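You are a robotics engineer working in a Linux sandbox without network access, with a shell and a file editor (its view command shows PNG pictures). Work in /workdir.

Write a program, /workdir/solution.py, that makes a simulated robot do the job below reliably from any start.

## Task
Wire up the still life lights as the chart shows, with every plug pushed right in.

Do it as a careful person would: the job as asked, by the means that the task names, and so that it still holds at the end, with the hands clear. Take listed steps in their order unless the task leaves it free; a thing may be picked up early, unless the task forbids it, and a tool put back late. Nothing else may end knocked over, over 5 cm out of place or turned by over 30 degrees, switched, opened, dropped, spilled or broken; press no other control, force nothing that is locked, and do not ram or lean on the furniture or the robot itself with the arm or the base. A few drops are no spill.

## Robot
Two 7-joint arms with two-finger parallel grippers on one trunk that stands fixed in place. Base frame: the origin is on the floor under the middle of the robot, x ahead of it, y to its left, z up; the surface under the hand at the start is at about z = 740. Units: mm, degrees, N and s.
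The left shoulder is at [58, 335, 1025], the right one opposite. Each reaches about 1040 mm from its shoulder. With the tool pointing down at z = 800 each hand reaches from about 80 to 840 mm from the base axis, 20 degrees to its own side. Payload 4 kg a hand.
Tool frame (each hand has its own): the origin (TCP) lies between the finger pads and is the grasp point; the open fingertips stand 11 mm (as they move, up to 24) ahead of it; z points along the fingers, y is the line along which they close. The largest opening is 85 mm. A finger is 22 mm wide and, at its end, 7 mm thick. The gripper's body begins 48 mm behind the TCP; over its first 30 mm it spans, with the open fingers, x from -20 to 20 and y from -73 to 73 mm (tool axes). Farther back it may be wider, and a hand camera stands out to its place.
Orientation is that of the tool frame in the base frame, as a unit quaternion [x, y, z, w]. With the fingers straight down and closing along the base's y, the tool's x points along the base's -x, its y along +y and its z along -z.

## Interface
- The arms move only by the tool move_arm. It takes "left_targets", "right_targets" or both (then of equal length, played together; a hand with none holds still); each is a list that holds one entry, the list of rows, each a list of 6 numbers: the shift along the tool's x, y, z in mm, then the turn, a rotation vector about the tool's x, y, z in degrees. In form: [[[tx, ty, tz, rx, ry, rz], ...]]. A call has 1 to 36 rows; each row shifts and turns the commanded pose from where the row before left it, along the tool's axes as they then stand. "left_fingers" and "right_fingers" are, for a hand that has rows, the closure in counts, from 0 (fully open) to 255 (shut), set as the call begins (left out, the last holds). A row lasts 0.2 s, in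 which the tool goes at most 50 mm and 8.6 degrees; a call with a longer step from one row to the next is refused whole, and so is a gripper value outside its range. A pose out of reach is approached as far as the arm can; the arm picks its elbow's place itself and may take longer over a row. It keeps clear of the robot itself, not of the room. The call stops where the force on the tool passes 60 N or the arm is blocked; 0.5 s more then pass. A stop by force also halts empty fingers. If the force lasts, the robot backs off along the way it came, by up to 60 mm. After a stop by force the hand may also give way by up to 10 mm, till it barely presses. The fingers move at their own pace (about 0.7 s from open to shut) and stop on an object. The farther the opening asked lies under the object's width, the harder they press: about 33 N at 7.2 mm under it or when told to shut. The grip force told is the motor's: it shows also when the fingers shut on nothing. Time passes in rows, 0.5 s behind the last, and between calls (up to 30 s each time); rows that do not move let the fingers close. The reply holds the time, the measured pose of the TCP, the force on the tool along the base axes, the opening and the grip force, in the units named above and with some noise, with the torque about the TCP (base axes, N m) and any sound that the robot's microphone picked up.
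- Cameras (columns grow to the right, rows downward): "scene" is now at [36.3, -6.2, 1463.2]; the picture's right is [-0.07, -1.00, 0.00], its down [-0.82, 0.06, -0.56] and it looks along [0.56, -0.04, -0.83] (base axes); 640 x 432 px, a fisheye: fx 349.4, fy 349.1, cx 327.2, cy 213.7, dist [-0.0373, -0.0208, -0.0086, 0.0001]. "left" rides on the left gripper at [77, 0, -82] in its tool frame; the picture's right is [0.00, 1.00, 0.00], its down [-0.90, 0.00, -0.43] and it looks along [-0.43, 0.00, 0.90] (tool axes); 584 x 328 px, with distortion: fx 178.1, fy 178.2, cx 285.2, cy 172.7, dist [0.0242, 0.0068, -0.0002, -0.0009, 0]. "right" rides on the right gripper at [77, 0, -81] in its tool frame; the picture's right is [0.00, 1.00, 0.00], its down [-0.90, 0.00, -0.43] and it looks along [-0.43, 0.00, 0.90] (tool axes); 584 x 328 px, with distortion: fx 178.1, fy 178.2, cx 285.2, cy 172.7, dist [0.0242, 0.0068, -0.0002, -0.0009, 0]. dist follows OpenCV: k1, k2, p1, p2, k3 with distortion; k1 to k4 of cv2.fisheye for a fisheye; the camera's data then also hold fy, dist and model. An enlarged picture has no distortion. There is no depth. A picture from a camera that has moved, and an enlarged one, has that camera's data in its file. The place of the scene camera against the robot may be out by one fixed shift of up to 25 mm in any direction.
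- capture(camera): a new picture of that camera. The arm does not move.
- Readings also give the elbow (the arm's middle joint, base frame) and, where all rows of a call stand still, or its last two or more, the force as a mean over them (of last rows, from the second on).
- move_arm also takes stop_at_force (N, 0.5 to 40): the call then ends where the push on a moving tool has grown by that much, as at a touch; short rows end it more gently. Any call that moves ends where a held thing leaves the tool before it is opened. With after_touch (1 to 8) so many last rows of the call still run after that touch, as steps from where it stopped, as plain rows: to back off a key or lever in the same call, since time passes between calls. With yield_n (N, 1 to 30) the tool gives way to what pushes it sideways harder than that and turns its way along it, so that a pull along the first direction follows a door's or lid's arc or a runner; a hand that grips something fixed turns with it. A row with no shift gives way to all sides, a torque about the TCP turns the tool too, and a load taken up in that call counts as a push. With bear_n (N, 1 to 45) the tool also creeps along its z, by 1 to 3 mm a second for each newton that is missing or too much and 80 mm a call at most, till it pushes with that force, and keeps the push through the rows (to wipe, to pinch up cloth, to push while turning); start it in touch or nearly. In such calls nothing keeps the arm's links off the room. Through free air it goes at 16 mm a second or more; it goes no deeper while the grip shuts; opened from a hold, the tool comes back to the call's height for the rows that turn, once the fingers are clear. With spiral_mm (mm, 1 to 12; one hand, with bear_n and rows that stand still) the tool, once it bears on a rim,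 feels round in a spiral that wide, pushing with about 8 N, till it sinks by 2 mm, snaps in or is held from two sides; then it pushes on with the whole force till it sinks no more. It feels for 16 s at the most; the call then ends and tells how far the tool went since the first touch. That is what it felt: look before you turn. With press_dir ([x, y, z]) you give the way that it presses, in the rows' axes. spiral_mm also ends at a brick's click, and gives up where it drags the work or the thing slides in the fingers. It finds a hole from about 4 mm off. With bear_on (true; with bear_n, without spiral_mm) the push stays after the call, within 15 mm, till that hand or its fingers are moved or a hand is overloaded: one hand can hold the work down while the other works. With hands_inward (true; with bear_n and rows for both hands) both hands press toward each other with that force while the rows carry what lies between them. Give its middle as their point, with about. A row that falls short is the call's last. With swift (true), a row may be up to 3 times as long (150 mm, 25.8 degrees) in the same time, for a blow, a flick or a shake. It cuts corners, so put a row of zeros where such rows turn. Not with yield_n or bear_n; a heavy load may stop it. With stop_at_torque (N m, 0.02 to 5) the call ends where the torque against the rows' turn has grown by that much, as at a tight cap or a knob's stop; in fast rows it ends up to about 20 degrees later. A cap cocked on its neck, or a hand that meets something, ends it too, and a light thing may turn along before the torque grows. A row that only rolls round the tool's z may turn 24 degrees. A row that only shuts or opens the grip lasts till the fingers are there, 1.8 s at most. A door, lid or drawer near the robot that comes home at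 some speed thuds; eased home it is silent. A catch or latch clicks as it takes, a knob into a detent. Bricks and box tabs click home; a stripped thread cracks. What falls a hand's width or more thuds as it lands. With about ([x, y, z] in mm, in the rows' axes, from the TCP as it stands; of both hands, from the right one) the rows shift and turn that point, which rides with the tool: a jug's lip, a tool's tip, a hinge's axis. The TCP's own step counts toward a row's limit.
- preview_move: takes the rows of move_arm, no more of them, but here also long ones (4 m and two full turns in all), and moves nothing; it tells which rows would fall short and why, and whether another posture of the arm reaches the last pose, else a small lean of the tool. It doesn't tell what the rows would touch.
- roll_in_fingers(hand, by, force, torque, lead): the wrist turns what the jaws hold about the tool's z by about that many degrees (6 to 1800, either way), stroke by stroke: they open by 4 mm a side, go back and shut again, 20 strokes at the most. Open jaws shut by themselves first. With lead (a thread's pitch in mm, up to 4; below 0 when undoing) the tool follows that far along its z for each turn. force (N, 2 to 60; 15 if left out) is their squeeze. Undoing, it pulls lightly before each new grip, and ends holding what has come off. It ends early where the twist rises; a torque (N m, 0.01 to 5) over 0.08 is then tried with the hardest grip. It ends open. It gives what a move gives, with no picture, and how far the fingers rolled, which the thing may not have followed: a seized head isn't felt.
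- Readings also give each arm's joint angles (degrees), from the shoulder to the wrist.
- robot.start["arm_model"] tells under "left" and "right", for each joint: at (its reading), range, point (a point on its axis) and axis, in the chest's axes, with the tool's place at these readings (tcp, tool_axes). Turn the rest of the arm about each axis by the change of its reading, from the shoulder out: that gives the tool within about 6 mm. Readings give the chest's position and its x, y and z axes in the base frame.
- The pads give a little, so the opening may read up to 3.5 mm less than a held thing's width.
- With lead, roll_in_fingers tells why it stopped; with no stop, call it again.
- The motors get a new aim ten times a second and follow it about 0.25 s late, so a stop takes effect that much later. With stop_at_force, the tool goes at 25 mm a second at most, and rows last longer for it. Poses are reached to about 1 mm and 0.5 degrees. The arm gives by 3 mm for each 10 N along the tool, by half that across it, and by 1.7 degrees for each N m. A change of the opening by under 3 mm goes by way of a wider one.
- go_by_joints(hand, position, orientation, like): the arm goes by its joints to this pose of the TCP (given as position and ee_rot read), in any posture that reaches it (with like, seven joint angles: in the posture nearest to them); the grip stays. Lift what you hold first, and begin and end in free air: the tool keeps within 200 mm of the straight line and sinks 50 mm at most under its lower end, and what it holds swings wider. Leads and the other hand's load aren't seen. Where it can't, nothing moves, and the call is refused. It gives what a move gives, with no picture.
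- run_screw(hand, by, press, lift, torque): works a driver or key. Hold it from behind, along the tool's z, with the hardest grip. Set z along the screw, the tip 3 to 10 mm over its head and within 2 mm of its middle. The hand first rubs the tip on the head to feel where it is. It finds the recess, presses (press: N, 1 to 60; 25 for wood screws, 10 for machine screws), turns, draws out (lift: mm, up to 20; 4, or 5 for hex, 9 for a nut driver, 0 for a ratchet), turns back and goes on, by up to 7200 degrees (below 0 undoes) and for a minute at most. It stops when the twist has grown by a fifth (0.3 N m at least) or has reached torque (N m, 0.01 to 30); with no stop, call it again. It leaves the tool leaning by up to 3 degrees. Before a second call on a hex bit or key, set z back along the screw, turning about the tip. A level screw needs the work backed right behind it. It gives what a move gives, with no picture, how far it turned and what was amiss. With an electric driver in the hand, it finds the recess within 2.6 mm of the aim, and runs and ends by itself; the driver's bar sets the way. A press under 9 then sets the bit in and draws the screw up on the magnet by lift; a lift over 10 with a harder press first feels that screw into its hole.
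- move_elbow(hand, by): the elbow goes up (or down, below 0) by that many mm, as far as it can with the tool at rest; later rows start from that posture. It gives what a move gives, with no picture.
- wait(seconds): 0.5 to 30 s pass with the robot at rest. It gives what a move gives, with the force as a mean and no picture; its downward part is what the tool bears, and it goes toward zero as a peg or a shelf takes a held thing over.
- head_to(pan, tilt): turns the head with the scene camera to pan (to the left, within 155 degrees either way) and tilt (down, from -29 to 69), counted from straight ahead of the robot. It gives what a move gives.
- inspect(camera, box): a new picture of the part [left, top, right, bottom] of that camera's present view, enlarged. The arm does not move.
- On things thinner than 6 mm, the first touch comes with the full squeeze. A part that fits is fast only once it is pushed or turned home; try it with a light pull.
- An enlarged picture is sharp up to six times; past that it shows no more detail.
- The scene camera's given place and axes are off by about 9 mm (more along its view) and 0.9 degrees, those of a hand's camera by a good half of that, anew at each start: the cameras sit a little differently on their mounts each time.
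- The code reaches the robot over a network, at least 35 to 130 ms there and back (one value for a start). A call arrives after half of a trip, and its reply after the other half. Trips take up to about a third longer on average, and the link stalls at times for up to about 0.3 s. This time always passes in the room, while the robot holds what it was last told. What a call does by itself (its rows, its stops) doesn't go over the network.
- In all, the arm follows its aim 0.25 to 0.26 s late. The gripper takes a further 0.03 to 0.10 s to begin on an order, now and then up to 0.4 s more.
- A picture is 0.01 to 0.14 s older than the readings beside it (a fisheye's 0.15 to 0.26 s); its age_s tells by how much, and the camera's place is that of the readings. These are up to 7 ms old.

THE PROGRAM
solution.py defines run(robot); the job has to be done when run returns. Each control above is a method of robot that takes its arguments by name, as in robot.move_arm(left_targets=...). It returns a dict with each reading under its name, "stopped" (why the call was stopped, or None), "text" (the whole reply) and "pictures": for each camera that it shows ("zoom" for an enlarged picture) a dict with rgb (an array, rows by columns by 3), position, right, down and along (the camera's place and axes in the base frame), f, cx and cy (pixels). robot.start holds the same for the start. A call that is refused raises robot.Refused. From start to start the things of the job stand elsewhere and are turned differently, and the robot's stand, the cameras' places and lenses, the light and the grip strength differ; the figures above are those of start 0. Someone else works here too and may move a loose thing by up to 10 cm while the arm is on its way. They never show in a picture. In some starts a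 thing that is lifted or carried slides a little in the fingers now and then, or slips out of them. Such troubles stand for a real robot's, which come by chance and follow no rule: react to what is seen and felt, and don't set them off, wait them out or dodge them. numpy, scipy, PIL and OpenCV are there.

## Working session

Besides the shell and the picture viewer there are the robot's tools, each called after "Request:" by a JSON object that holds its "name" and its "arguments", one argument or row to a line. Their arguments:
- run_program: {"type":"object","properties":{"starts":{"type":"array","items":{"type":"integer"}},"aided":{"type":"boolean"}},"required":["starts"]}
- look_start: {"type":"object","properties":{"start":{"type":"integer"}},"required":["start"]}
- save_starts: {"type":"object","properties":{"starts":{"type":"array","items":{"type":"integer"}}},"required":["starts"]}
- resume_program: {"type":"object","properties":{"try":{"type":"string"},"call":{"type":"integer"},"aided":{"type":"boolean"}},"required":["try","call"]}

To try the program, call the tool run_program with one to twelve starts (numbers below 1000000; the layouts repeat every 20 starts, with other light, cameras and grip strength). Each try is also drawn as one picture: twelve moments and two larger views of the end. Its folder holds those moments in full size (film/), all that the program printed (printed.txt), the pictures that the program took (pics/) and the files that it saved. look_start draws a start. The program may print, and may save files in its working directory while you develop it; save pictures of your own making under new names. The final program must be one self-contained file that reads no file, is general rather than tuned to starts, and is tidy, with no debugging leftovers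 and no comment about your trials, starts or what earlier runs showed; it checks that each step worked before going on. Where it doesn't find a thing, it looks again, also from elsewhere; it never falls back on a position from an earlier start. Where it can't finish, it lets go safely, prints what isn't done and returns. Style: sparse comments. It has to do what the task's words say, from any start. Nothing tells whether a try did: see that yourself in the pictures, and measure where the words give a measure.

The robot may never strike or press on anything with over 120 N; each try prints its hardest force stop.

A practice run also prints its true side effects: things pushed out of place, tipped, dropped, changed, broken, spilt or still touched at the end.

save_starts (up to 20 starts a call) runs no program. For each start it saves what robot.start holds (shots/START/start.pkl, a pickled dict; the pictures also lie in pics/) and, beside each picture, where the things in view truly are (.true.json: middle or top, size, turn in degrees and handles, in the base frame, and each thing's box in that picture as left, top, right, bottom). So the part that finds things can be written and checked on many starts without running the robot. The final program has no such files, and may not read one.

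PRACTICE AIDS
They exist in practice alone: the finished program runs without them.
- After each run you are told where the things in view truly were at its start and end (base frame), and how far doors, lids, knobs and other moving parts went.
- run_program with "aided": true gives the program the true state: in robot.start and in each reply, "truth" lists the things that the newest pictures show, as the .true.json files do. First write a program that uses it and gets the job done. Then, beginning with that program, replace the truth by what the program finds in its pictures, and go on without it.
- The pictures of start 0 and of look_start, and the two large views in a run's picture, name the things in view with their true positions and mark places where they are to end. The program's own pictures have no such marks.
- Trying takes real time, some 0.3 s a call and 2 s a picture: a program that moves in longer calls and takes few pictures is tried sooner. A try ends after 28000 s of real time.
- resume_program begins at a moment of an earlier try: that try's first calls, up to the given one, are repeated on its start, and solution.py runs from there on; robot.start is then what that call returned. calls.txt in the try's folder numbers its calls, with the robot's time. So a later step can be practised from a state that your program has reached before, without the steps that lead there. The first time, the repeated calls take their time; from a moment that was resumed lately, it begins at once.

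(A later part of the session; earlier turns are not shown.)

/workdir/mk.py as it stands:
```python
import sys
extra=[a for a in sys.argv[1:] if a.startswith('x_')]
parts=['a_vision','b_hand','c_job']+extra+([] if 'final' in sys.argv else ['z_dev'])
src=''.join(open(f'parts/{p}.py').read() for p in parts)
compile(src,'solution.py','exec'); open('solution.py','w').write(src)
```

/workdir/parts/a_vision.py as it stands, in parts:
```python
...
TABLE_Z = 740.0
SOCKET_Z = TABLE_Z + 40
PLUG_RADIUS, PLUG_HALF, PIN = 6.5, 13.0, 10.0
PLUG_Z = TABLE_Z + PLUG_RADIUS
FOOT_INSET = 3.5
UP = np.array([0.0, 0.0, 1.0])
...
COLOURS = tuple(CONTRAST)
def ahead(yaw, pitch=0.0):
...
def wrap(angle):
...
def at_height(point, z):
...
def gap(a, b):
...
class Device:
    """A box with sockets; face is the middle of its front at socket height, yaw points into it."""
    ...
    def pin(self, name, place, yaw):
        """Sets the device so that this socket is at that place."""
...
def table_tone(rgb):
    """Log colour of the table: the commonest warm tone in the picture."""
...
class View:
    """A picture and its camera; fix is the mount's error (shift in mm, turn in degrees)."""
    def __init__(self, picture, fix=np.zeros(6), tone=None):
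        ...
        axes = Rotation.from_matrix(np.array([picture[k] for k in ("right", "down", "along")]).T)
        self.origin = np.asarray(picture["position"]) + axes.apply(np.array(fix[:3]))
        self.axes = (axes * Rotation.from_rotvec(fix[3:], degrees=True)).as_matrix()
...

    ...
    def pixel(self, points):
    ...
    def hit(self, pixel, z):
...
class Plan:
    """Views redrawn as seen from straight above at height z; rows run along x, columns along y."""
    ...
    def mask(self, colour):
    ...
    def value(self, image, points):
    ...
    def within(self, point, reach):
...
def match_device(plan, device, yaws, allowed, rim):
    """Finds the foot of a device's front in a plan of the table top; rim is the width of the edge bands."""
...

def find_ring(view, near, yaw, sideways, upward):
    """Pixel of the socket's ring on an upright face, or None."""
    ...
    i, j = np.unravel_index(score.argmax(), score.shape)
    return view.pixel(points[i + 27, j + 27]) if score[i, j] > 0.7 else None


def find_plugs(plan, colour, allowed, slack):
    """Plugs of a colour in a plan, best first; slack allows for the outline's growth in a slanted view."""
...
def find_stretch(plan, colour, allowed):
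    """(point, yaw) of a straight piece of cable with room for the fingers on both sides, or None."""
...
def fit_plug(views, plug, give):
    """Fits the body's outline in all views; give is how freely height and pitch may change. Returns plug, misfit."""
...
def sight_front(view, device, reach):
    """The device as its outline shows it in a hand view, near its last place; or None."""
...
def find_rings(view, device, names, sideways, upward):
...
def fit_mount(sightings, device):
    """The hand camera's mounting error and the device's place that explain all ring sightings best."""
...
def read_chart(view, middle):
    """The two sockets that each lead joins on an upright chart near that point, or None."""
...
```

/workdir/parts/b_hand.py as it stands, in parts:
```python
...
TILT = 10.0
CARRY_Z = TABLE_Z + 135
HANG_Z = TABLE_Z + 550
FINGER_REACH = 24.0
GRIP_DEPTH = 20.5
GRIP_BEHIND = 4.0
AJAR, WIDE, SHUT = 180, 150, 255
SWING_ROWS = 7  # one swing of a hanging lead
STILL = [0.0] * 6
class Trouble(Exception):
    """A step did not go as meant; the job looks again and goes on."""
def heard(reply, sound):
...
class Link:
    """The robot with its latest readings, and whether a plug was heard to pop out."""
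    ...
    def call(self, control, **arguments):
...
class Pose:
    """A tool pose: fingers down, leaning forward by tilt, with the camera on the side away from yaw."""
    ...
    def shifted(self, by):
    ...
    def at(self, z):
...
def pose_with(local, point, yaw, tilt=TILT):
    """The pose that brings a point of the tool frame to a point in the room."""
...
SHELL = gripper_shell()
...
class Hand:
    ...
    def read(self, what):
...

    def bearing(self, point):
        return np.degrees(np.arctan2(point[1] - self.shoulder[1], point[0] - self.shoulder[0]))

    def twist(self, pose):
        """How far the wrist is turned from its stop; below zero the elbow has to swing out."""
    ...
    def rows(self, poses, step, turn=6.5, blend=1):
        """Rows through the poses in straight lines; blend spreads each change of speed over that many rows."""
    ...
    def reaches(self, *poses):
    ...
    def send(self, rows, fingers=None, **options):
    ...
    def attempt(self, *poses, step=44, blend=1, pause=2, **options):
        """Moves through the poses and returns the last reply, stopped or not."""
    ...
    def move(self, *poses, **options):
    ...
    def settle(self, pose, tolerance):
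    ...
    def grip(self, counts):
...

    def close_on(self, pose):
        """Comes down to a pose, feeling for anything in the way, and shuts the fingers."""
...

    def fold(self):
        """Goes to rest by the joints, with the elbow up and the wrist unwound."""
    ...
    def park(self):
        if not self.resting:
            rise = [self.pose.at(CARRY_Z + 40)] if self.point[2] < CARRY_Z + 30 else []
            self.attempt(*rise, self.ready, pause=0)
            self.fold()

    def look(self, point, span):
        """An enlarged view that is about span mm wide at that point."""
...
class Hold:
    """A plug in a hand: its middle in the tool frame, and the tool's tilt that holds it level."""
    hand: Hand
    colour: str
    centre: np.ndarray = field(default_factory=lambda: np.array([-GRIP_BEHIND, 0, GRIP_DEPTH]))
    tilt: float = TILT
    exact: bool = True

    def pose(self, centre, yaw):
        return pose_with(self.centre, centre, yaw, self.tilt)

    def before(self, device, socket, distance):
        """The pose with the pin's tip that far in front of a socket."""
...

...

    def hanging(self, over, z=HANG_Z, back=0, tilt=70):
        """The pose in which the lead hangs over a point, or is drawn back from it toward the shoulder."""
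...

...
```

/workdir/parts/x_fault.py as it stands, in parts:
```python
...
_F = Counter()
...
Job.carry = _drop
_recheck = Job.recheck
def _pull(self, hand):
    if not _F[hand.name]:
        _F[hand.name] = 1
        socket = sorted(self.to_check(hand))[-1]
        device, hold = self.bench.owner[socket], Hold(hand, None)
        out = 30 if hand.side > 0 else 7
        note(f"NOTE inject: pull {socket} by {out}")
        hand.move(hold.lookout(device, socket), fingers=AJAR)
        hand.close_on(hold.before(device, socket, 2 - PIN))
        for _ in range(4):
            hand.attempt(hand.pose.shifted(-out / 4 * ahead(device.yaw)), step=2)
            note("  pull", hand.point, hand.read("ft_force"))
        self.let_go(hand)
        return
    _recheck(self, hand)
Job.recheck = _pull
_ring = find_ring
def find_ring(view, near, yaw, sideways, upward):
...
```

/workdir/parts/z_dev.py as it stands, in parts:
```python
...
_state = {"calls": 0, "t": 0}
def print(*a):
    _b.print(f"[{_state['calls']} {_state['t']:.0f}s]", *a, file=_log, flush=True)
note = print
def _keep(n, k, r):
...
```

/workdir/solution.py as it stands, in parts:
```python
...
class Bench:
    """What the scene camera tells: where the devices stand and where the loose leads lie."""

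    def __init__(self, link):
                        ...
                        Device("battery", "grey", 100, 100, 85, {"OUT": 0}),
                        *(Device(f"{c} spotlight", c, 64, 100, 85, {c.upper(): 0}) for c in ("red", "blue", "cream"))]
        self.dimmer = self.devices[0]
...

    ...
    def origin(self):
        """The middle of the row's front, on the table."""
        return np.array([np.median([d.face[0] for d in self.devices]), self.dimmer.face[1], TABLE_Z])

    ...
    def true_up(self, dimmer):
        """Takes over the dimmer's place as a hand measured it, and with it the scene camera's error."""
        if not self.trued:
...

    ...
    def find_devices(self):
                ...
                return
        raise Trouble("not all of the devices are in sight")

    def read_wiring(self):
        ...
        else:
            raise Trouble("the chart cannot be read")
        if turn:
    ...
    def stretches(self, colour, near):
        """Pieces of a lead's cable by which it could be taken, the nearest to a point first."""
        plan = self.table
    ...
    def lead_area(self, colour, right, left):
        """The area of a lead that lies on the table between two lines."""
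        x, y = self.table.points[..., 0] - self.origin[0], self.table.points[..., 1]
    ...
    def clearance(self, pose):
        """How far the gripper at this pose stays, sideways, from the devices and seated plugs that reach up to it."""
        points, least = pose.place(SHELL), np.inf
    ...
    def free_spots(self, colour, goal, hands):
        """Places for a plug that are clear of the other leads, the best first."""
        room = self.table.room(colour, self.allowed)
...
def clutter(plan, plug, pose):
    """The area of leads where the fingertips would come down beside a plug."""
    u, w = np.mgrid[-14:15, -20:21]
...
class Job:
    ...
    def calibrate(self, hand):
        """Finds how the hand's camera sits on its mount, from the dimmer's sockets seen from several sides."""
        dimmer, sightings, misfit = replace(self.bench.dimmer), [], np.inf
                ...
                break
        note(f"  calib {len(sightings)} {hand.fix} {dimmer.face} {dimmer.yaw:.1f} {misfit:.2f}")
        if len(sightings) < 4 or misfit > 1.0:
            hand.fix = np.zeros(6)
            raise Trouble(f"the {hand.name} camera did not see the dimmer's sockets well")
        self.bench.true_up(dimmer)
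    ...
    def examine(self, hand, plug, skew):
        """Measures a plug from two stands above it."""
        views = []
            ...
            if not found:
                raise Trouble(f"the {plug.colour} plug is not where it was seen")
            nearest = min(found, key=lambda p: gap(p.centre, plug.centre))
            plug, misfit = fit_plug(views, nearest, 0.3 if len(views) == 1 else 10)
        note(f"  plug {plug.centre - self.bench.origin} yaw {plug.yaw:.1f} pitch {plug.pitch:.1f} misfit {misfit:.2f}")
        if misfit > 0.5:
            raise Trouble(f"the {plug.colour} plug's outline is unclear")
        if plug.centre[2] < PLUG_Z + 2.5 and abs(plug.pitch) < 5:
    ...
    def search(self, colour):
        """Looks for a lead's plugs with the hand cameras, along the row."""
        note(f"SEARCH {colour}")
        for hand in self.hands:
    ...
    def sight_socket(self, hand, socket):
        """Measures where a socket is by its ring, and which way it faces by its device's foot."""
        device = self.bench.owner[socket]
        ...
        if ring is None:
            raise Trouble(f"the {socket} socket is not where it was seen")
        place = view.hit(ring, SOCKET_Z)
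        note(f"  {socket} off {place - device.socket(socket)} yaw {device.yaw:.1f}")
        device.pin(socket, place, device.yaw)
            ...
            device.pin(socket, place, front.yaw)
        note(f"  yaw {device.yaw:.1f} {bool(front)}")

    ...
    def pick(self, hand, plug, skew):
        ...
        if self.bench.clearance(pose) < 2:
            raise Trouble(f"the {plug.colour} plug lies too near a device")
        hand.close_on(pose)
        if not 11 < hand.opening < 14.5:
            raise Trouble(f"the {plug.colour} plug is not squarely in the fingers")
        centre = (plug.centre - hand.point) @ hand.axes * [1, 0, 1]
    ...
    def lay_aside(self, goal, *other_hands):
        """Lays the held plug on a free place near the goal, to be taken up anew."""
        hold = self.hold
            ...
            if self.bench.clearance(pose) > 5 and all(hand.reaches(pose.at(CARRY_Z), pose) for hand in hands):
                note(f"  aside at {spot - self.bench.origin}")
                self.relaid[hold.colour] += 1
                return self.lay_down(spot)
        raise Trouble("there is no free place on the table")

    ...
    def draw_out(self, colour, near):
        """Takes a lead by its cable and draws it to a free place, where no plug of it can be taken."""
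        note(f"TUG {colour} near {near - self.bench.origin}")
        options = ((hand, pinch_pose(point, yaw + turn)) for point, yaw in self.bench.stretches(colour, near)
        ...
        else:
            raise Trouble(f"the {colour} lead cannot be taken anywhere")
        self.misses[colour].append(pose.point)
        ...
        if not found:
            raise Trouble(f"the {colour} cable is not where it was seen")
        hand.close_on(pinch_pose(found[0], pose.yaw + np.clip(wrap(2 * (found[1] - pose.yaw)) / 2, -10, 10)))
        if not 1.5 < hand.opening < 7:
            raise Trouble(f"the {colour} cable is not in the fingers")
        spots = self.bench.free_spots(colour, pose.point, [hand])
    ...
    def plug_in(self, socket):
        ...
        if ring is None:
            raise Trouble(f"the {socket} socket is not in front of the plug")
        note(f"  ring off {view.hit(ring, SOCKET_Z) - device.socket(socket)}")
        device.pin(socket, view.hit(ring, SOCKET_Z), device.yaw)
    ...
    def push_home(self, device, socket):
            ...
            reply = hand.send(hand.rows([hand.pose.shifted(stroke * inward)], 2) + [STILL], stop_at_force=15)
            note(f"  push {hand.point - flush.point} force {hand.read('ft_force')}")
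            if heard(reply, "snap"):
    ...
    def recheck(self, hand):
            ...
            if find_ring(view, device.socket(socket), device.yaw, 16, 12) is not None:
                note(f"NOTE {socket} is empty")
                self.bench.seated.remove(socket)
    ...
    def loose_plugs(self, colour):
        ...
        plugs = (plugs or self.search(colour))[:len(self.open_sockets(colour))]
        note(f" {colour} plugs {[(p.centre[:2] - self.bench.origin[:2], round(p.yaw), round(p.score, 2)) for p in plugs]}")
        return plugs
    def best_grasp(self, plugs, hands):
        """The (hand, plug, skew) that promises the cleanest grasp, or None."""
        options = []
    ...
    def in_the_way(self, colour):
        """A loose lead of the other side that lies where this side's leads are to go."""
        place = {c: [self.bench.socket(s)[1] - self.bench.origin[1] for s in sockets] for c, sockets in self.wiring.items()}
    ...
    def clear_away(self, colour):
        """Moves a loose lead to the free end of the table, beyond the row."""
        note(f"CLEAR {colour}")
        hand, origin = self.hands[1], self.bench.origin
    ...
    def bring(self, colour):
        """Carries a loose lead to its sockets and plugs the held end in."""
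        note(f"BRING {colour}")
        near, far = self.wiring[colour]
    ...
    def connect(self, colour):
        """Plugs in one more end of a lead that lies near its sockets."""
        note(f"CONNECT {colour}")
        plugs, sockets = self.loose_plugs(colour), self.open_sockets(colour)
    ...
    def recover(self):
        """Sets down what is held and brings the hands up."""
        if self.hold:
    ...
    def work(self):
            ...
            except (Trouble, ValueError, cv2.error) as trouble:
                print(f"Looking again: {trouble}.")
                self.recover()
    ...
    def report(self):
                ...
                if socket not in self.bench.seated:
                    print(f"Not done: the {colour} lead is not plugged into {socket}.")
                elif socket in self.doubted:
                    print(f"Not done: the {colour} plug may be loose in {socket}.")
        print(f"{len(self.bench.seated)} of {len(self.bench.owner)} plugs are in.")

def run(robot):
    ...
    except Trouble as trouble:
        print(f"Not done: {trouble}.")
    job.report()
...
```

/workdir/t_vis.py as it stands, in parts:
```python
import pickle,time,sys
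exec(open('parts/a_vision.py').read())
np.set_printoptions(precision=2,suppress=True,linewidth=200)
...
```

```bash
cd /workdir && python - <<'E'
def sub(path, pairs):
    s=open(path).read()
    for a,b in pairs:
        assert s.count(a)==1,(path,s.count(a),a)
        s=s.replace(a,b)
    open(path,'w').write(s)
sub('parts/a_vision.py',[
('def find_ring(view, near, yaw, sideways, upward):','def find_ring(view, near, yaw, sideways, upward, least=0.7):'),
('if score[i, j] > 0.7 else None','if score[i, j] > least else None'),
])
sub('parts/b_hand.py',[
('''            rise = [self.pose.at(CARRY_Z + 40)] if self.point[2] < CARRY_Z + 30 else []
            self.attempt(*rise, self.ready, pause=0)
''','''            clear = self.pose.at(max(CARRY_Z + 40, self.point[2])).shifted(-35 * ahead(self.bearing(self.point)))
            self.attempt(clear, self.ready, pause=0)
'''),
('''    def bearing(self, point):''','''    def distance(self, point):
        return gap(point, self.shoulder)

    def bearing(self, point):'''),
('''    def close_on(self, pose):''','''    def release(self):
        self.grip(AJAR)
        self.attempt(self.pose.at(max(CARRY_Z, self.point[2])), pause=0)

    def close_on(self, pose):'''),
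('''    """A plug in a hand: its middle in the tool frame, and the tool's tilt that holds it level."""
''','''    """A plug or cable in a hand: its middle in the tool frame, and the tool's tilt that holds it level."""
'''),
('''    exact: bool = True

''','''    exact: bool = True
    least_opening: float = 10.0

'''),
('''    def hanging(self, over''','''    def plugging(self, device, socket):
        return [self.lookout(device, socket), self.before(device, socket, 14), self.before(device, socket, -PIN - 12)]

    def hanging(self, over'''),
])
E
cat > parts/c_job.py <<'E'


# ---------------------------------------------------------------- the table

APRON = 270  # depth of the free table in front of the row of devices
LANE = 130  # how far in front of the row the leads are carried
HEAD_POSES = [(0, 55), (0, 47), (15, 52), (-15, 52), (0, 62)]


class Bench:
    """What the scene camera tells: where the devices stand and where the loose leads lie."""

    def __init__(self, link):
        self.link = link
        self.devices = [Device("dimmer", "grey", 210, 100, 75, {"IN": 75, "1": 25, "2": -25, "3": -75}),
                        Device("battery", "grey", 100, 100, 85, {"OUT": 0}),
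                        *(Device(f"{c} spotlight", c, 64, 100, 85, {c.upper(): 0}) for c in ("red", "blue", "cream"))]
        self.dimmer = self.devices[0]
        self.owner = {socket: device for device in self.devices for socket in device.sockets}
        self.seated = set()
        self.shift, self.trued = np.zeros(3), False
        self.overview = self.table = self.allowed = None

    @property
    def origin(self):
        """The middle of the row's front, on the table."""
        return np.array([np.median([d.face[0] for d in self.devices]), self.dimmer.face[1], TABLE_Z])

    def lane(self, y):
        return np.array([self.origin[0] - LANE, y, TABLE_Z])

    def socket(self, name):
        return self.owner[name].socket(name)

    def true_up(self, dimmer):
        """Takes over the dimmer's place as a hand measured it, and with it the scene camera's error."""
        if not self.trued:
            self.shift, self.trued = dimmer.face - self.dimmer.face, True
            for device in self.devices:
                device.face = device.face + self.shift
        self.dimmer.face, self.dimmer.yaw = dimmer.face, dimmer.yaw

    def turn_head(self, pan, tilt):
        self.link.call("head_to", pan=pan, tilt=tilt)
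        self.overview = View(self.link.picture("scene"))
        self.overview.tone = table_tone(Plan([self.overview], (400, -450), (850, 450), TABLE_Z, 4).rgb)

    def zoom(self, corners):
        pixels = self.overview.pixel(np.array(corners) - self.shift)
        box = np.clip([pixels.min(0), pixels.max(0)], 0, self.overview.rgb.shape[1::-1])
        picture = self.link.picture("scene", box.ravel())
        return View({**picture, "position": picture["position"] + self.shift}, tone=self.overview.tone)

    def locate_devices(self, plan, rim):
        """Finds the devices, or those that have left their measured places; tells whether all have a place."""
        free = plan.rgb.max(-1) > 0
        for device in self.devices:
            score, point, yaw = match_device(plan, device, range(-36, 37, 3), free, rim)
            stay = 0.0
            if self.trued:
                stay = match_device(plan, device, device.yaw + np.arange(-4, 5, 2), plan.within(device.face, 14), rim)[0]
            if score >= 0.5 and stay < 0.85 * score:
                note(*(["NOTE moved", device.name] if self.trued else []))
                device.face, device.yaw = at_height(point, SOCKET_Z) - FOOT_INSET * ahead(yaw), yaw
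            elif device.face is None:
                return False
            free &= ~plan.within(device.face, device.width / 2 + 20)
        return True

    def find_devices(self):
        for pan, tilt in HEAD_POSES:
            self.turn_head(pan, tilt)
            if self.locate_devices(Plan([self.overview], (350, -650), (950, 650), TABLE_Z, 3), 6):
                return
        raise Trouble("not all of the devices are in sight")

    def find_chart(self):
        for aside, half in ((60, 320), (0, 400), (180, 280), (-120, 280)):
            middle = self.origin + (250, aside, 165)
            chart = read_chart(self.zoom([middle + (0, y, z) for y in (-half, half) for z in (-150, 130)]), middle)
            note(f"chart {aside} {bool(chart)}")
            if chart:
                return chart
        return None

    def read_wiring(self):
        """The chart's leads, those of the right side and the inner ones first, each from its inner end."""
        chart = self.find_chart()
        if not chart:
            for pan, tilt in ((0, 35), (15, 40), (-15, 40)):
                self.turn_head(pan, tilt)
                if chart := self.find_chart():
                    break
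            else:
                raise Trouble("the chart cannot be read")
            self.find_devices()
        place = {socket: self.socket(socket)[1] - self.origin[1] for socket in self.owner}
        ends = {colour: sorted(sockets, key=lambda s: abs(place[s])) for colour, sockets in chart.items()}
        return dict(sorted(ends.items(), key=lambda item: (place[item[1][1]] > 0, abs(place[item[1][1]]))))

    def survey(self):
        middle = self.origin
        views = [self.zoom([middle + (x, y + side, 0) for x in (-310, 80) for side in (-240, 240)])
                 for y in (-50, 370, -470)]
        self.locate_devices(Plan(views, middle[:2] - (160, 520), middle[:2] + (120, 520), TABLE_Z, 2), 4)
        self.table = Plan(views, middle[:2] - (340, 700), middle[:2] + (80, 600), PLUG_Z, 1)
        self.allowed = self.open_table(self.table, views[0].origin)

    def open_table(self, plan, eye):
        """The part of a plan that is table, and that neither a device nor a seated plug hides from the eye."""
        hidden = np.zeros(plan.rgb.shape[:2], np.uint8)
        solids = [[d.face + u * ahead(d.yaw) + w * ahead(d.yaw + 90) + (z - 40) * UP for u in (0, d.depth + 30)
                   for w in (-d.width / 2 - 15, d.width / 2 + 15) for z in (0, 135)] for d in self.devices]
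        solids += [[self.socket(s) + u * ahead(self.owner[s].yaw) + w * ahead(self.owner[s].yaw + 90)
                    for u in (0, -38) for w in (-12, 12)] for s in self.seated]
        for corners in solids:
            rays = np.array(corners) - eye
            flat = eye + rays * ((plan.low[2] - eye[2]) / rays[:, 2:])
            outline = ((flat - plan.low)[:, 1::-1] / plan.step).astype(np.int32)
            cv2.fillConvexPoly(hidden, cv2.convexHull(outline), 1)
        return (hidden == 0) & (plan.points[..., 0] > self.origin[0] - APRON)

    def loose_plugs(self, colour):
        return [p for p in find_plugs(self.table, colour, self.allowed, 2) if p.score > 0.85]

    def stretches(self, colour, near):
        """Pieces of a lead's cable by which it could be taken, the nearest to a point first."""
        plan = self.table
        allowed = self.allowed & (plan.room(colour, self.allowed) > 20)
        bodies = (ndimage.gaussian_filter(plan.mask(colour), 3 / plan.step) > 0.75) & self.allowed
        if bodies.any():
            allowed &= ndimage.distance_transform_edt(~bodies) * plan.step > 25
        for reach in (70, 100, 140, 200, 300, 500, 1500):
            while found := find_stretch(plan, colour, allowed & plan.within(near, reach)):
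                yield found
                allowed &= ~plan.within(found[0], 25)

    def lead_area(self, colour, right, left):
        """The area of a lead that lies on the table between two lines."""
        x, y = self.table.points[..., 0] - self.origin[0], self.table.points[..., 1]
        zone = self.allowed & (y > right) & (y < left) & (x < -25)
        return (self.table.mask(colour)[zone] > 0.6).sum() * self.table.step ** 2

    def clearance(self, pose):
        """How far the gripper at this pose stays, sideways, from the devices and seated plugs that reach up to it."""
        points, least = pose.place(SHELL), np.inf
        for d in self.devices:
            u, w = (points - d.face) @ ahead(d.yaw), (points - d.face) @ ahead(d.yaw + 90)
            boxes = [(0, 0, d.width / 2, d.height)] + ([(25, 0, 48, 135)] if "spot" in d.name else [])
            boxes += [(-40, side, 8, 47) for name, side in d.sockets.items() if name in self.seated]
            for front, side, half, height in boxes:
                low = points[:, 2] < TABLE_Z + height + 4
                least = min(least, np.maximum(front - u, np.abs(w - side) - half)[low].min(initial=np.inf))
        return least

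    def free_spots(self, colour, goal, hands):
        """Places for a plug that are clear of the other leads, the best first."""
        room = self.table.room(colour, self.allowed)
        front = min(d.face[0] for d in self.devices if abs(d.face[1] - goal[1]) < 250 or d is self.dimmer)
        spots = np.array([(front - x, goal[1] + y, PLUG_Z) for x in range(80, 220, 10) for y in range(-400, 401, 10)])
        clear = np.min([self.table.value(room, spots + (u, 0, 0)) for u in (-25, -10, 5, 20)], 0)
        cost = 15 * np.maximum(0, 26 - clear) + np.abs(spots[:, 1] - goal[1]) + 0.5 * np.abs(front - 95 - spots[:, 0])
        for hand in hands:
            cost += 20 * np.maximum(0, np.hypot(spots[:, 0] - 110, spots[:, 1] - hand.shoulder[1]) - 660)
        return spots[np.argsort(cost)]

    def free_lane(self, colour, hand):
        """The middle of the emptiest stretch of the lane on a hand's side."""
        room = np.minimum(self.table.room(colour, self.allowed), 50)
        stretch = np.array([(x, y, 0) for x in (-50, 0, 50) for y in range(-140, 141, 20)])
        middles = [self.lane(self.origin[1] + hand.side * y) for y in range(0, 481, 40)]
        return max(middles, key=lambda middle: self.table.value(room, middle + stretch).mean())


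def clutter(plan, plug, pose):
    """The area of leads where the fingertips would come down beside a plug."""
    u, w = np.mgrid[-14:15, -20:21]
    points = pose.place([0, 0, GRIP_DEPTH]) + u[..., None] * ahead(pose.yaw) + w[..., None] * ahead(pose.yaw + 90)
    own = np.abs((points - plug.centre) @ ahead(plug.yaw + 90)) < 11
    leads = np.max([plan.value(plan.mask(c), points) * ~(own & (c in (plug.colour, "black"))) for c in COLOURS], 0)
    return float((leads > 0.6).sum())


def grasp_pose(plug, skew=0):
    tilt = TILT + np.clip(plug.pitch, -12, 12)
    pose = pose_with([0, 0, GRIP_DEPTH], plug.centre - GRIP_BEHIND * ahead(plug.yaw + skew), plug.yaw + skew, tilt)
    lowest = pose.place([[11, 0, FINGER_REACH], [-11, 0, FINGER_REACH]])[:, 2].min()
    return pose.shifted(max(0, TABLE_Z + 1 - lowest) * UP)


def pinch_pose(point, yaw):
    return Pose(at_height(point, TABLE_Z + FINGER_REACH + 0.3), yaw, 0)


# ---------------------------------------------------------------- the job

class Job:
    def __init__(self, robot):
        self.link = Link(robot)
        self.hands = [Hand(self.link, name) for name in ("left", "right")]
        self.bench = Bench(self.link)
        self.wiring, self.hold = {}, None
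        self.brought, self.unchecked, self.doubted = set(), set(), set()
        self.set_aside, self.relaid, self.unplugged = Counter(), Counter(), Counter()
        self.misses = defaultdict(list)

    # -------- measuring

    def survey(self):
        for hand in self.hands:
            hand.park()
        self.bench.survey()

    def calibrate(self, hand):
        """Finds how the hand's camera sits on its mount, from the dimmer's sockets seen from several sides."""
        dimmer, sightings, misfit = replace(self.bench.dimmer), [], np.inf
        stands = [((-100, 0, 100), 0, 28), ((-70, -40, 65), 28, 15), ((-70, 40, 65), -28, 15),
                  ((-105, 0, 50), 0, 25), ((-55, 0, 115), 0, 5)]
        for (x, y, z), yaw, tilt in stands:
            point = dimmer.face + x * ahead(dimmer.yaw) + y * ahead(dimmer.yaw + 90) + z * UP
            hand.attempt(Pose(point, yaw, tilt), fingers=0, pause=3)
            view = hand.look(dimmer.face - 10 * UP, 330)
            if not sightings:
                dimmer = sight_front(view, dimmer, 50) or dimmer
            rings = find_rings(view, dimmer, dimmer.sockets, 12, 10)
            if len(rings) >= (2 if sightings else 3):
                sightings.append((view.picture, rings))
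                hand.fix, dimmer.face, dimmer.yaw, misfit = fit_mount(sightings, dimmer)
            elif not sightings:
                break
        note(f"  calib {len(sightings)} {hand.fix} {dimmer.face} {dimmer.yaw:.1f} {misfit:.2f}")
        if len(sightings) < 4 or misfit > 1.0:
            hand.fix = np.zeros(6)
            raise Trouble(f"the {hand.name} camera did not see the dimmer's sockets well")
        self.bench.true_up(dimmer)
        hand.calibrated = True

    def search(self, colour):
        """Looks for a lead's plugs with the hand cameras, along the row."""
        note(f"SEARCH {colour}")
        plugs = []
        for hand in self.hands:
            for aside in (480, 150):
                point = self.bench.lane(self.bench.origin[1] + hand.side * aside)
                hand.attempt(Pose(point + (-40, 0, 250), hand.bearing(point) + 5 * hand.side, 0), fingers=0, pause=3)
                view = hand.look(point, 620)
                plan = Plan([view], point[:2] - (180, 230), point[:2] + (200, 230), PLUG_Z, 1)
                allowed = self.bench.open_table(plan, view.origin) & (plan.points[..., 0] > point[0] - 120)
                plugs += [plug for plug in find_plugs(plan, colour, allowed, 1)
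                          if plug.score > 0.85 and all(gap(plug.centre, p.centre) > 12 for p in plugs)]
            hand.park()
        return sorted(plugs, key=lambda plug: -plug.score)

    def examine(self, hand, plug, skew):
        """Measures a plug from two stands above it."""
        views = []
        for offset, height, span, reach, turn in ((65, CARRY_Z, 190, 32, 60), (0, CARRY_Z - 25, 150, 18, 35)):
            pose = grasp_pose(plug, skew).at(height)
            stands = [pose.shifted(side * offset * ahead(pose.yaw + 90)) for side in (1, -1)]
            pose = min(stands, key=lambda p: max(hand.distance(p.point), 560) + 4 * max(0, 10 - hand.twist(p)))
            if self.bench.clearance(pose) < 10:
                pose = pose.at(CARRY_Z + 35)
            hand.attempt(pose, fingers=WIDE if skew else AJAR, pause=3)
            views.append(hand.look(plug.centre, span))
            plan = Plan(views[-1:], plug.centre[:2] - 80, plug.centre[:2] + 80, plug.centre[2], 0.75)
            found = [p for p in find_plugs(plan, plug.colour, plan.within(plug.centre, reach + 15), 0.5)
                     if p.score > 0.8 and gap(p.centre, plug.centre) < reach and abs(wrap(p.yaw - plug.yaw)) < turn]
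            if not found:
                raise Trouble(f"the {plug.colour} plug is not where it was seen")
            nearest = min(found, key=lambda p: gap(p.centre, plug.centre))
            plug, misfit = fit_plug(views, nearest, 0.3 if len(views) == 1 else 10)
        note(f"  plug {plug.centre - self.bench.origin} yaw {plug.yaw:.1f} pitch {plug.pitch:.1f} misfit {misfit:.2f}")
        if misfit > 0.5:
            raise Trouble(f"the {plug.colour} plug's outline is unclear")
        if plug.centre[2] < PLUG_Z + 2.5 and abs(plug.pitch) < 5:
            flat, _ = fit_plug(views[1:], replace(plug, centre=at_height(plug.centre, PLUG_Z), pitch=0.0), 0.01)
            plug = replace(flat, pitch=0.0)
        return plug

    def sight_socket(self, hand, socket):
        """Measures where a socket is by its ring, and which way it faces by its device's foot."""
        device = self.bench.owner[socket]
        view = hand.look(device.face - 20 * UP, device.width + 160)
        ring = find_ring(view, device.socket(socket), device.yaw, 16, 12)
        if ring is None and (moved := sight_front(view, device, 45)):
            note("NOTE ring by outline")
            ring = find_ring(view, moved.socket(socket), moved.yaw, 10, 10)
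        if ring is None:
            raise Trouble(f"the {socket} socket is not where it was seen")
        place = view.hit(ring, SOCKET_Z)
        note(f"  {socket} off {place - device.socket(socket)} yaw {device.yaw:.1f}")
        device.pin(socket, place, device.yaw)
        front = sight_front(view, device, 3 + abs(device.sockets[socket]) / 15)
        if front:
            device.pin(socket, place, front.yaw)
        note(f"  yaw {device.yaw:.1f} {bool(front)}")

    def recheck(self, hand):
        """Looks whether the sockets on a hand's side are still filled."""
        for socket in sorted(self.to_check(hand), key=lambda s: -hand.side * self.bench.socket(s)[1]):
            device = self.bench.owner[socket]
            hand.move(Hold(hand).lookout(device, socket).shifted(15 * UP), fingers=AJAR, pause=3)
            view = hand.look(device.face - 20 * UP, device.width + 160)
            if find_ring(view, device.socket(socket), device.yaw, 16, 12, least=0.78) is not None:
                note(f"NOTE {socket} is empty")
                self.vacate(socket)
            self.unchecked.discard(socket)

    # -------- handling

    def pick(self, hand, plug, skew):
        self.misses[plug.colour].append(plug.centre)
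        plug = self.examine(hand, plug, skew)
        pose = grasp_pose(plug, skew)
        if self.bench.clearance(pose) < 2:
            raise Trouble(f"the {plug.colour} plug lies too near a device")
        hand.close_on(pose)
        if not 11 < hand.opening < 14.5:
            raise Trouble(f"the {plug.colour} plug is not squarely in the fingers")
        centre = (plug.centre - hand.point) @ hand.axes * [1, 0, 1]
        exact = plug.pitch == 0 or abs(plug.pitch) < 12 and self.relaid[plug.colour] % 2 == 1
        self.lift(Hold(hand, plug.colour, centre, np.clip(hand.pose.tilt - plug.pitch, -10, 35), exact))

    def lift(self, hold):
        """Raises what the fingers have closed on, and puts it back if it is caught."""
        hand, low = hold.hand, hold.hand.pose
        if hand.attempt(low.at(CARRY_Z), stop_at_force=5, pause=0)["stopped"] or hand.opening < hold.least_opening:
            hand.attempt(low.shifted(4 * UP), step=20)
            raise Trouble(f"the {hold.colour} lead did not come up freely")
        self.hold = hold
        self.misses[hold.colour].clear()

    def carry(self, *poses, **options):
        hold = self.hold
        try:
            hold.hand.move(*poses, **options)
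        finally:
            if hold.hand.opening < 1:
                self.hold = None
        if hold.hand.opening < hold.least_opening:
            raise Trouble(f"the {hold.colour} lead slipped in the fingers")

    def hoist(self, y):
        """Lifts the held lead clear of the table and carries it along the lane."""
        hold, start = self.hold, self.bench.lane(self.hold.hand.point[1])
        self.brought.discard(hold.colour)
        self.carry(hold.hanging(start, HANG_Z - 90), step=24, blend=3, pause=3)
        self.carry(hold.hanging(start), hold.hanging(self.bench.lane(y)), step=40, blend=SWING_ROWS)

    def swing_over(self, landing):
        self.hoist(landing[1])
        self.carry(*self.hold.laying(landing), step=18, blend=3, pause=0)

    def lay_down(self, spot, yaw=0):
        hand, pose = self.hold.hand, self.hold.pose(spot, yaw)
        self.carry(pose.at(CARRY_Z), pose.shifted(45 * UP), step=25, pause=0)
        hand.attempt(pose.shifted(0.5 * UP), step=5, stop_at_force=3)
        self.let_go()

    def lay_aside(self, goal, *other_hands):
        """Lays the held plug on a free place near the goal, to be taken up anew."""
        hold = self.hold
        hands = [hold.hand, *other_hands]
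        for spot in self.bench.free_spots(hold.colour, goal, hands)[:160:8]:
            pose = hold.pose(spot, 0)
            if self.bench.clearance(pose) > 5 and all(hand.reaches(pose.at(CARRY_Z), pose) for hand in hands):
                note(f"  aside at {spot - self.bench.origin}")
                self.relaid[hold.colour] += 1
                return self.lay_down(spot)
        raise Trouble("there is no free place on the table")

    def set_down(self):
        """Lowers whatever is held onto the lane, by touch."""
        hand = self.hold.hand
        pose = replace(hand.pose, point=self.bench.lane(hand.point[1]), tilt=TILT)
        hand.attempt(pose.at(CARRY_Z), stop_at_force=4)
        hand.attempt(hand.pose.at(TABLE_Z + 35), stop_at_force=4)
        self.let_go()

    def let_go(self):
        hand, self.hold = self.hold.hand, None
        hand.release()

    def plug_in(self, socket):
        hold, hand, device = self.hold, self.hold.hand, self.bench.owner[socket]
        self.sight_socket(hand, socket)
        pose = hold.before(device, socket, 14)
        self.carry(pose.shifted(-6 * ahead(device.yaw) + 55 * UP), step=20, pause=0)
        self.carry(pose, stop_at_force=5)
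        hand.settle(pose, 1.0)
        view = hand.look(hand.pose.place(hold.centre) + 12 * ahead(device.yaw), 100)
        ring = find_ring(view, device.socket(socket), device.yaw, 4, 4)
        if ring is None:
            raise Trouble(f"the {socket} socket is not in front of the plug")
        note(f"  ring off {view.hit(ring, SOCKET_Z) - device.socket(socket)}")
        device.pin(socket, view.hit(ring, SOCKET_Z), device.yaw)
        pose = hold.before(device, socket, 3)
        self.carry(pose, step=4, pause=3)
        hand.settle(pose, 0.7)
        if not self.push_home(device, socket):
            self.draw_back(device, 32)
            raise Trouble(f"the {hold.colour} plug did not snap into {socket}")
        self.bench.seated.add(socket)
        self.unchecked.add(socket)
        self.relaid[hold.colour] = 0
        self.let_go()

    def push_home(self, device, socket):
        hand, inward = self.hold.hand, ahead(device.yaw)
        flush = self.hold.before(device, socket, -PIN)
        for stroke in (PIN + 5.5, 2.5, 2.5, 2.5):
            reply = hand.send(hand.rows([hand.pose.shifted(stroke * inward)], 2) + [STILL], stop_at_force=15)
            note(f"  push {hand.point - flush.point} force {hand.read('ft_force')}")
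            if heard(reply, "snap"):
                return True
            if reply["stopped"] or (flush.point - hand.point) @ inward > 5:
                break
        return False

    def draw_back(self, device, distance):
        """Pulls the held plug out, briskly so that the device stays behind."""
        popped = self.link.popped
        self.carry(self.hold.hand.pose.shifted(-distance * ahead(device.yaw)), step=16)
        self.link.popped = popped

    def grip_seated(self, hold, socket):
        device = self.bench.owner[socket]
        hold.hand.move(hold.lookout(device, socket), fingers=AJAR)
        hold.hand.close_on(hold.before(device, socket, 3 - PIN))
        return 11 < hold.hand.opening < 14.5

    def press(self, socket):
        """Pushes a plug home that may have come loose."""
        note(f"NOTE press {socket}")
        hand, inward = self.nearest_hand(socket), ahead(self.bench.owner[socket].yaw)
        if self.grip_seated(Hold(hand), socket):
            hand.attempt(hand.pose.shifted(14 * inward), step=2, stop_at_force=10)
            self.doubted.remove(socket)
        else:
            self.unchecked.add(socket)
        hand.release()

    def unplug(self, hand, colour, socket):
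        """Takes a lead's seated end out again, so that the whole lead can be lifted."""
        note(f"NOTE unplug {socket}")
        hold = Hold(hand, colour, exact=False)
        self.unplugged[colour] += 1
        if not self.grip_seated(hold, socket):
            self.unchecked.add(socket)
            raise Trouble(f"the {colour} plug in {socket} is not in the fingers")
        self.hold = hold
        self.vacate(socket)
        self.draw_back(self.bench.owner[socket], 28)
        self.lift(hold)

    def spread_out(self, colour, near):
        """Takes a loose lead by its cable and lays it out along the lane."""
        note(f"TUG {colour} near {near - self.bench.origin}")
        options = ((hand, pinch_pose(point, yaw + turn)) for point, yaw in self.bench.stretches(colour, near)
                   for hand in sorted(self.hands, key=lambda h: h.distance(point)) for turn in (0, 180))
        for hand, pose in options:
            if (not self.missed(colour, pose.point) and self.bench.clearance(pose) > 10
                    and hand.twist(pose) < 180 and hand.reaches(pose.at(CARRY_Z), pose)):
                break
        else:
            raise Trouble(f"the {colour} lead cannot be taken anywhere")
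        self.misses[colour].append(pose.point)
        hand.move(pose.at(CARRY_Z), fingers=AJAR, pause=3)
        view = hand.look(at_height(pose.point, TABLE_Z), 150)
        plan = Plan([view], pose.point[:2] - 50, pose.point[:2] + 50, TABLE_Z + 2, 0.75)
        found = find_stretch(plan, colour, plan.within(pose.point, 14))
        if not found:
            raise Trouble(f"the {colour} cable is not where it was seen")
        hand.close_on(pinch_pose(found[0], pose.yaw))
        if not 1.2 < hand.opening < 7:
            raise Trouble(f"the {colour} cable is not in the fingers")
        self.lift(Hold(hand, colour, least_opening=1.2))
        middle, outward = self.bench.free_lane(colour, hand), np.array([0, 130 * hand.side, 0])
        self.hoist((middle + outward)[1])
        end = self.hold.pose(middle - outward, hand.bearing(middle - outward) + 8 * hand.side).at(CARRY_Z)
        self.carry(self.hold.hanging(middle, HANG_Z - 280, 0, 35), end, step=18, blend=3)
        self.set_down()

    # -------- deciding

    def open_sockets(self, colour):
        return [s for s in self.wiring[colour] if s not in self.bench.seated]

    def vacate(self, socket):
        for sockets in (self.bench.seated, self.unchecked, self.doubted):
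            sockets.discard(socket)

    def nearest_hand(self, socket):
        return min(self.hands, key=lambda hand: hand.distance(self.bench.socket(socket)))

    def to_check(self, hand):
        return [socket for socket in self.unchecked if self.nearest_hand(socket) is hand]

    def missed(self, colour, point):
        return sum(gap(point, miss) < 20 for miss in self.misses[colour])

    def loose_plugs(self, colour):
        plugs = self.bench.loose_plugs(colour) or self.search(colour)
        note(f" {colour} plugs {[(p.centre[:2] - self.bench.origin[:2], round(p.yaw), round(p.score, 2)) for p in plugs]}")
        return [p for p in plugs if self.missed(colour, p.centre) < 2][:len(self.open_sockets(colour))]

    def best_grasp(self, plugs, hands):
        """The (hand, plug, skew) that promises the cleanest grasp, or None."""
        options = []
        for plug in plugs:
            for skew in (0, 15, -15, 30, -30):
                pose = grasp_pose(plug, skew)
                crowd = clutter(self.bench.table, plug, pose)
                cost = 3 * abs(skew) + crowd + 300 * self.missed(plug.colour, plug.centre) - 100 * plug.score
                if crowd < 170 and self.bench.clearance(pose) > 6:
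                    options += [(cost + 0.2 * hand.distance(pose.point), hand, plug, skew) for hand in hands]
        for cost, hand, plug, skew in sorted(options, key=lambda option: option[0]):
            pose = grasp_pose(plug, skew)
            if hand.distance(pose.point) < 850 and hand.reaches(pose.at(CARRY_Z), pose):
                note(f" {hand.name} takes {plug.centre[:2] - self.bench.origin[:2]} skew {skew} cost {cost:.0f} crowd {clutter(self.bench.table, plug, pose)}")
                return hand, plug, skew
        return None

    def take(self, plugs, hands):
        """Picks up one of the plugs, with one of these hands if it can; tells whether there was a way."""
        grasp = self.best_grasp(plugs, hands) or self.best_grasp(plugs, [h for h in self.hands if h not in hands])
        if grasp:
            self.pick(*grasp)
        return bool(grasp)

    def take_whole(self, colour, hands):
        """Picks up a loose lead by a plug; where none can be taken, spreads the lead out instead."""
        plugs = self.loose_plugs(colour)
        if not self.take(plugs, hands):
            self.spread_out(colour, [*(p.centre for p in plugs), *self.misses[colour], self.bench.origin][0])
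        return self.hold is not None

    def landing(self, hand, colour, *then):
        """Where this hand can set the lead's hanging end down near its outer socket, or None."""
        near, far = map(self.bench.socket, self.wiring[colour])
        hold, x = Hold(hand), min(self.bench.origin[0], far[0]) - 115
        for beyond in (20, -15, -50, -100):
            point = np.array([x, far[1] + np.sign(far[1] - near[1]) * beyond, TABLE_Z])
            if hand.reaches(hold.hanging(point), *hold.laying(point), *then):
                return point
        return None

    def in_the_way(self, colour):
        """A loose lead of the other side that lies where this side's leads are to go."""
        middle = self.bench.origin[1]
        place = {c: [self.bench.socket(s)[1] - middle for s in sockets] for c, sockets in self.wiring.items()}
        ours = [c for c in place if (sum(place[c]) > 0) == (sum(place[colour]) > 0)]
        span = middle + np.array([place[c] for c in ours])
        for other in reversed(self.wiring):
            if other not in ours and len(self.open_sockets(other)) == 2 and self.set_aside[other] < 3:
                margin = 0 if self.set_aside[other] else 60
                if self.bench.lead_area(other, span.min() - margin, span.max() + margin) > 250:
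                    return other
        return None

    def clear_away(self, colour):
        """Moves a loose lead to the free end of the table, beyond the row."""
        note(f"CLEAR {colour}")
        hand, origin = self.hands[1], self.bench.origin
        taken = any(self.bench.lead_area(c, origin[1] - 700, origin[1] - 480) > 500 for c in COLOURS if c != colour)
        spot = at_height(origin + (-80, -490 if taken else -625, 0), PLUG_Z)
        self.set_aside[colour] += 1
        if not self.take_whole(colour, [hand]):
            return
        if self.hold.hand is not hand:
            return self.lay_aside(origin, hand)
        self.swing_over(spot + (-30, 55, 0))
        self.carry(self.hold.pose(spot, hand.bearing(spot)).at(CARRY_Z), step=22, blend=3)
        self.lay_down(spot, hand.bearing(spot))

    def bring(self, colour):
        """Carries a whole lead to its sockets and plugs the held end in."""
        note(f"BRING {colour}")
        near = self.wiring[colour][0]
        device = self.bench.owner[near]
        landings = {hand: self.landing(hand, colour, *Hold(hand).plugging(device, near)) for hand in self.hands}
        able = [hand for hand in self.hands if landings[hand] is not None]
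        if seated := [s for s in self.wiring[colour] if s in self.bench.seated]:
            self.unplug(self.nearest_hand(seated[0]), colour, seated[0])
        elif not self.take_whole(colour, able):
            return
        hand = self.hold.hand
        landing = landings[hand] if hand in able else self.landing(hand, colour)
        note(f"  landing {landing} {hand in able}")
        if landing is not None:
            self.swing_over(landing)
            self.brought.add(colour)
        if hand in able:
            self.carry(self.hold.lookout(device, near), step=22, blend=3)
            self.plug_in(near) if self.hold.exact else self.lay_aside(device.socket(near))
        else:
            self.lay_aside(device.socket(near), *able[:1])

    def connect(self, colour):
        """Plugs in one more end of a lead that lies near its sockets; tells whether one could be taken."""
        note(f"CONNECT {colour}")
        pairs = [(socket, plug) for plug in self.loose_plugs(colour) for socket in self.open_sockets(colour)]
        pairs.sort(key=lambda p: gap(self.bench.socket(p[0]), p[1].centre) + 200 * self.missed(colour, p[1].centre))
        for socket, plug in pairs:
            device = self.bench.owner[socket]
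            able = [hand for hand in self.hands if hand.reaches(*Hold(hand).plugging(device, socket))]
            if not self.take([plug], able):
                continue
            if self.hold.hand in able and self.hold.exact:
                self.carry(self.hold.lookout(device, socket), step=25, pause=3)
                self.plug_in(socket)
            else:
                self.lay_aside(device.socket(socket), *([] if self.hold.hand in able else able))
            return True
        return False

    def advance(self, colour):
        whole = len(self.open_sockets(colour)) == 2
        if whole and colour not in self.brought:
            other = self.in_the_way(colour)
            self.clear_away(other) if other else self.bring(colour)
        elif not self.connect(colour):
            if not whole and self.unplugged[colour] >= 3:
                raise Trouble(f"the {colour} lead's loose plug cannot be taken")
            self.bring(colour)

    def recover(self):
        """Sets down what is held and brings the hands up."""
        if self.hold:
            hand = self.hold.hand
            try:
                self.carry(hand.pose.at(max(CARRY_Z, hand.point[2])), stop_at_force=6)
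                self.lay_aside(hand.point)
            except Trouble:
                if self.hold:
                    self.set_down()
        for hand in self.hands:
            if not hand.resting:
                hand.release()

    def open_steps(self):
        """What is still to be done, in its order, as (action, subject, number of tries)."""
        if self.link.popped:
            self.link.popped = False
            self.doubted |= self.bench.seated
            self.unchecked |= self.bench.seated
        return [(self.calibrate, hand, 5) for hand in self.hands if not hand.calibrated] or [
            *((self.advance, colour, 16) for colour in self.wiring if self.open_sockets(colour)),
            *((self.recheck, hand, 6) for hand in self.hands if self.to_check(hand)),
            *((self.press, socket, 2) for socket in sorted(self.doubted))]

    def work(self):
        for hand in self.hands:
            hand.fold()
        self.bench.find_devices()
        self.wiring = self.bench.read_wiring()
        note(self.wiring)
        tries = Counter()
        while step := next((step for step in self.open_steps() if tries[step] < step[2]), None):
            tries[step] += 1
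            action, subject, _ = step
            try:
                self.survey()
                action(subject)
            except (Trouble, ValueError, cv2.error) as trouble:
                print(f"Looking again: {trouble}.")
                self.recover()
        for hand in self.hands:
            hand.park()

    def report(self):
        for colour, sockets in self.wiring.items():
            for socket in sockets:
                if socket not in self.bench.seated:
                    print(f"Not done: the {colour} lead is not plugged into {socket}.")
                elif socket in self.doubted:
                    print(f"Not done: the {colour} plug may be loose in {socket}.")
        print(f"{len(self.bench.seated)} of {len(self.bench.owner)} plugs are in.")


def run(robot):
    job = Job(robot)
    try:
        job.work()
    except Trouble as trouble:
        print(f"Not done: {trouble}.")
    job.report()
E
sed -i 's/^    colour: str\n    centre: np.ndarray = field/X/' parts/b_hand.py
python - <<'E'
s=open('/workdir/parts/b_hand.py').read()
a='''    hand: Hand
    colour: str
'''
assert a in s
open('/workdir/parts/b_hand.py','w').write(s.replace(a,'''    hand: Hand
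    colour: str = ""
'''))
s=open('/workdir/parts/z_dev.py').read()
s=s.replace('def print(*a):\n','def print(*a):\n    if not a: return\n')
open('/workdir/parts/z_dev.py','w').write(s)
E
python mk.py && echo ok
```

```text
ok
```

```bash
cd /workdir && cat > ed.py <<'E'
def sub(path, pairs):
    s=open(path).read()
    for a,b in pairs:
        assert s.count(a)==1,(path,s.count(a),a)
        s=s.replace(a,b)
    open(path,'w').write(s)
def cut(path, start, end, new):
    s=open(path).read(); i=s.index(start); j=s.index(end,i)
    open(path,'w').write(s[:i]+new+s[j:])
E
python - <<'E'
from ed import *
P='parts/c_job.py'
cut(P,'    def recheck(self, hand):','    # -------- handling','''    def still_filled(self, hand, socket):
        """Looks at a socket that was filled; it is empty again if its ring shows."""
        device = self.bench.owner[socket]
        hand.move(Hold(hand).lookout(device, socket).shifted(15 * UP), fingers=AJAR, pause=3)
        view = hand.look(device.face - 20 * UP, device.width + 160)
        self.unchecked.discard(socket)
        if find_ring(view, device.socket(socket), device.yaw, 16, 12, least=0.78) is None:
            return True
        note(f"NOTE {socket} is empty")
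        self.vacate(socket)
        return False

    def recheck(self, hand):
        for socket in sorted(self.to_check(hand), key=lambda s: -hand.side * self.bench.socket(s)[1]):
            self.still_filled(hand, socket)

''')
cut(P,'    def draw_back(self','    def spread_out','''    def draw_back(self, device, distance):
        """Pulls the held plug back, briskly so that the device stays behind; tells whether it popped out."""
        earlier, self.link.popped = self.link.popped, False
        self.carry(self.hold.hand.pose.shifted(-distance * ahead(device.yaw)), step=16)
        popped, self.link.popped = self.link.popped, earlier
        return popped

    def grip_seated(self, hand, socket):
        if not self.still_filled(hand, socket):
            raise Trouble(f"the plug has come out of {socket}")
        hand.close_on(Hold(hand).before(self.bench.owner[socket], socket, 3 - PIN))
        if not 11 < hand.opening < 14.5:
            raise Trouble(f"the plug in {socket} is not squarely in the fingers")

    def press(self, socket):
        """Pushes a plug home that may have come loose."""
        note(f"NOTE press {socket}")
        hand = self.nearest_hand(socket)
        self.grip_seated(hand, socket)
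        hand.attempt(hand.pose.shifted(16 * ahead(self.bench.owner[socket].yaw)), step=2, stop_at_force=10)
        hand.release()
        self.doubted.remove(socket)

    def unplug(self, colour, socket):
        """Takes a lead's seated end out again, so that the whole lead can be lifted."""
        note(f"NOTE unplug {socket}")
        hand = self.nearest_hand(socket)
        self.unplugged[colour] += 1
        self.grip_seated(hand, socket)
        self.hold, seat = Hold(hand, colour, exact=False), hand.pose
        if not self.draw_back(self.bench.owner[socket], 28):
            hand.attempt(seat, step=2, stop_at_force=12)
            self.doubted.add(socket)
            self.let_go()
            raise Trouble(f"the {colour} plug did not come out of {socket}")
        self.vacate(socket)
        self.carry(hand.pose.at(CARRY_Z), stop_at_force=5, pause=0)

''')
sub(P,[
('self.unplug(self.nearest_hand(seated[0]), colour, seated[0])','self.unplug(colour, seated[0])'),
('''        hand, low = hold.hand, hold.hand.pose
''','''        hand, low = hold.hand, hold.hand.pose
        hand.move(low.shifted(12 * UP), step=6, pause=0)
'''),
('''            self.unchecked |= self.bench.seated
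''',''),
('''            *((self.recheck, hand, 6) for hand in self.hands if self.to_check(hand)),
            *((self.press, socket, 2) for socket in sorted(self.doubted))]''',
'''            *((self.press, socket, 3) for socket in sorted(self.doubted)),
            *((self.recheck, hand, 4) for hand in self.hands if self.to_check(hand))]'''),
])
s=open('parts/x_fault.py').read()
i=s.index('_recheck = Job.recheck'); j=s.index('_ring = find_ring')
s=s[:i]+'''_recheck = Job.recheck
def _pull(self, hand):
    if not _F["pull"]:
        _F["pull"] = 1
        for socket, out in (("RED", 30), ("2", 11)):
            hand = self.nearest_hand(socket); device = self.bench.owner[socket]
            note(f"NOTE inject: pull {socket} by {out}")
            self.grip_seated(hand, socket)
            start = hand.pose
            hand.attempt(start.shifted(-out * ahead(device.yaw)), step=16)
            note("  pull", hand.point - start.point, hand.read("ft_force"))
            if out < 20: hand.attempt(start.shifted(-4 * ahead(device.yaw)), step=2); note("  pull", hand.point - start.point, hand.read("ft_force"))
            hand.release(); hand.park()
        return
    _recheck(self, hand)
Job.recheck = _pull
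'''
open('parts/x_fault.py','w').write(s)
E
python mk.py x_fault
```

```text
(no output)
```

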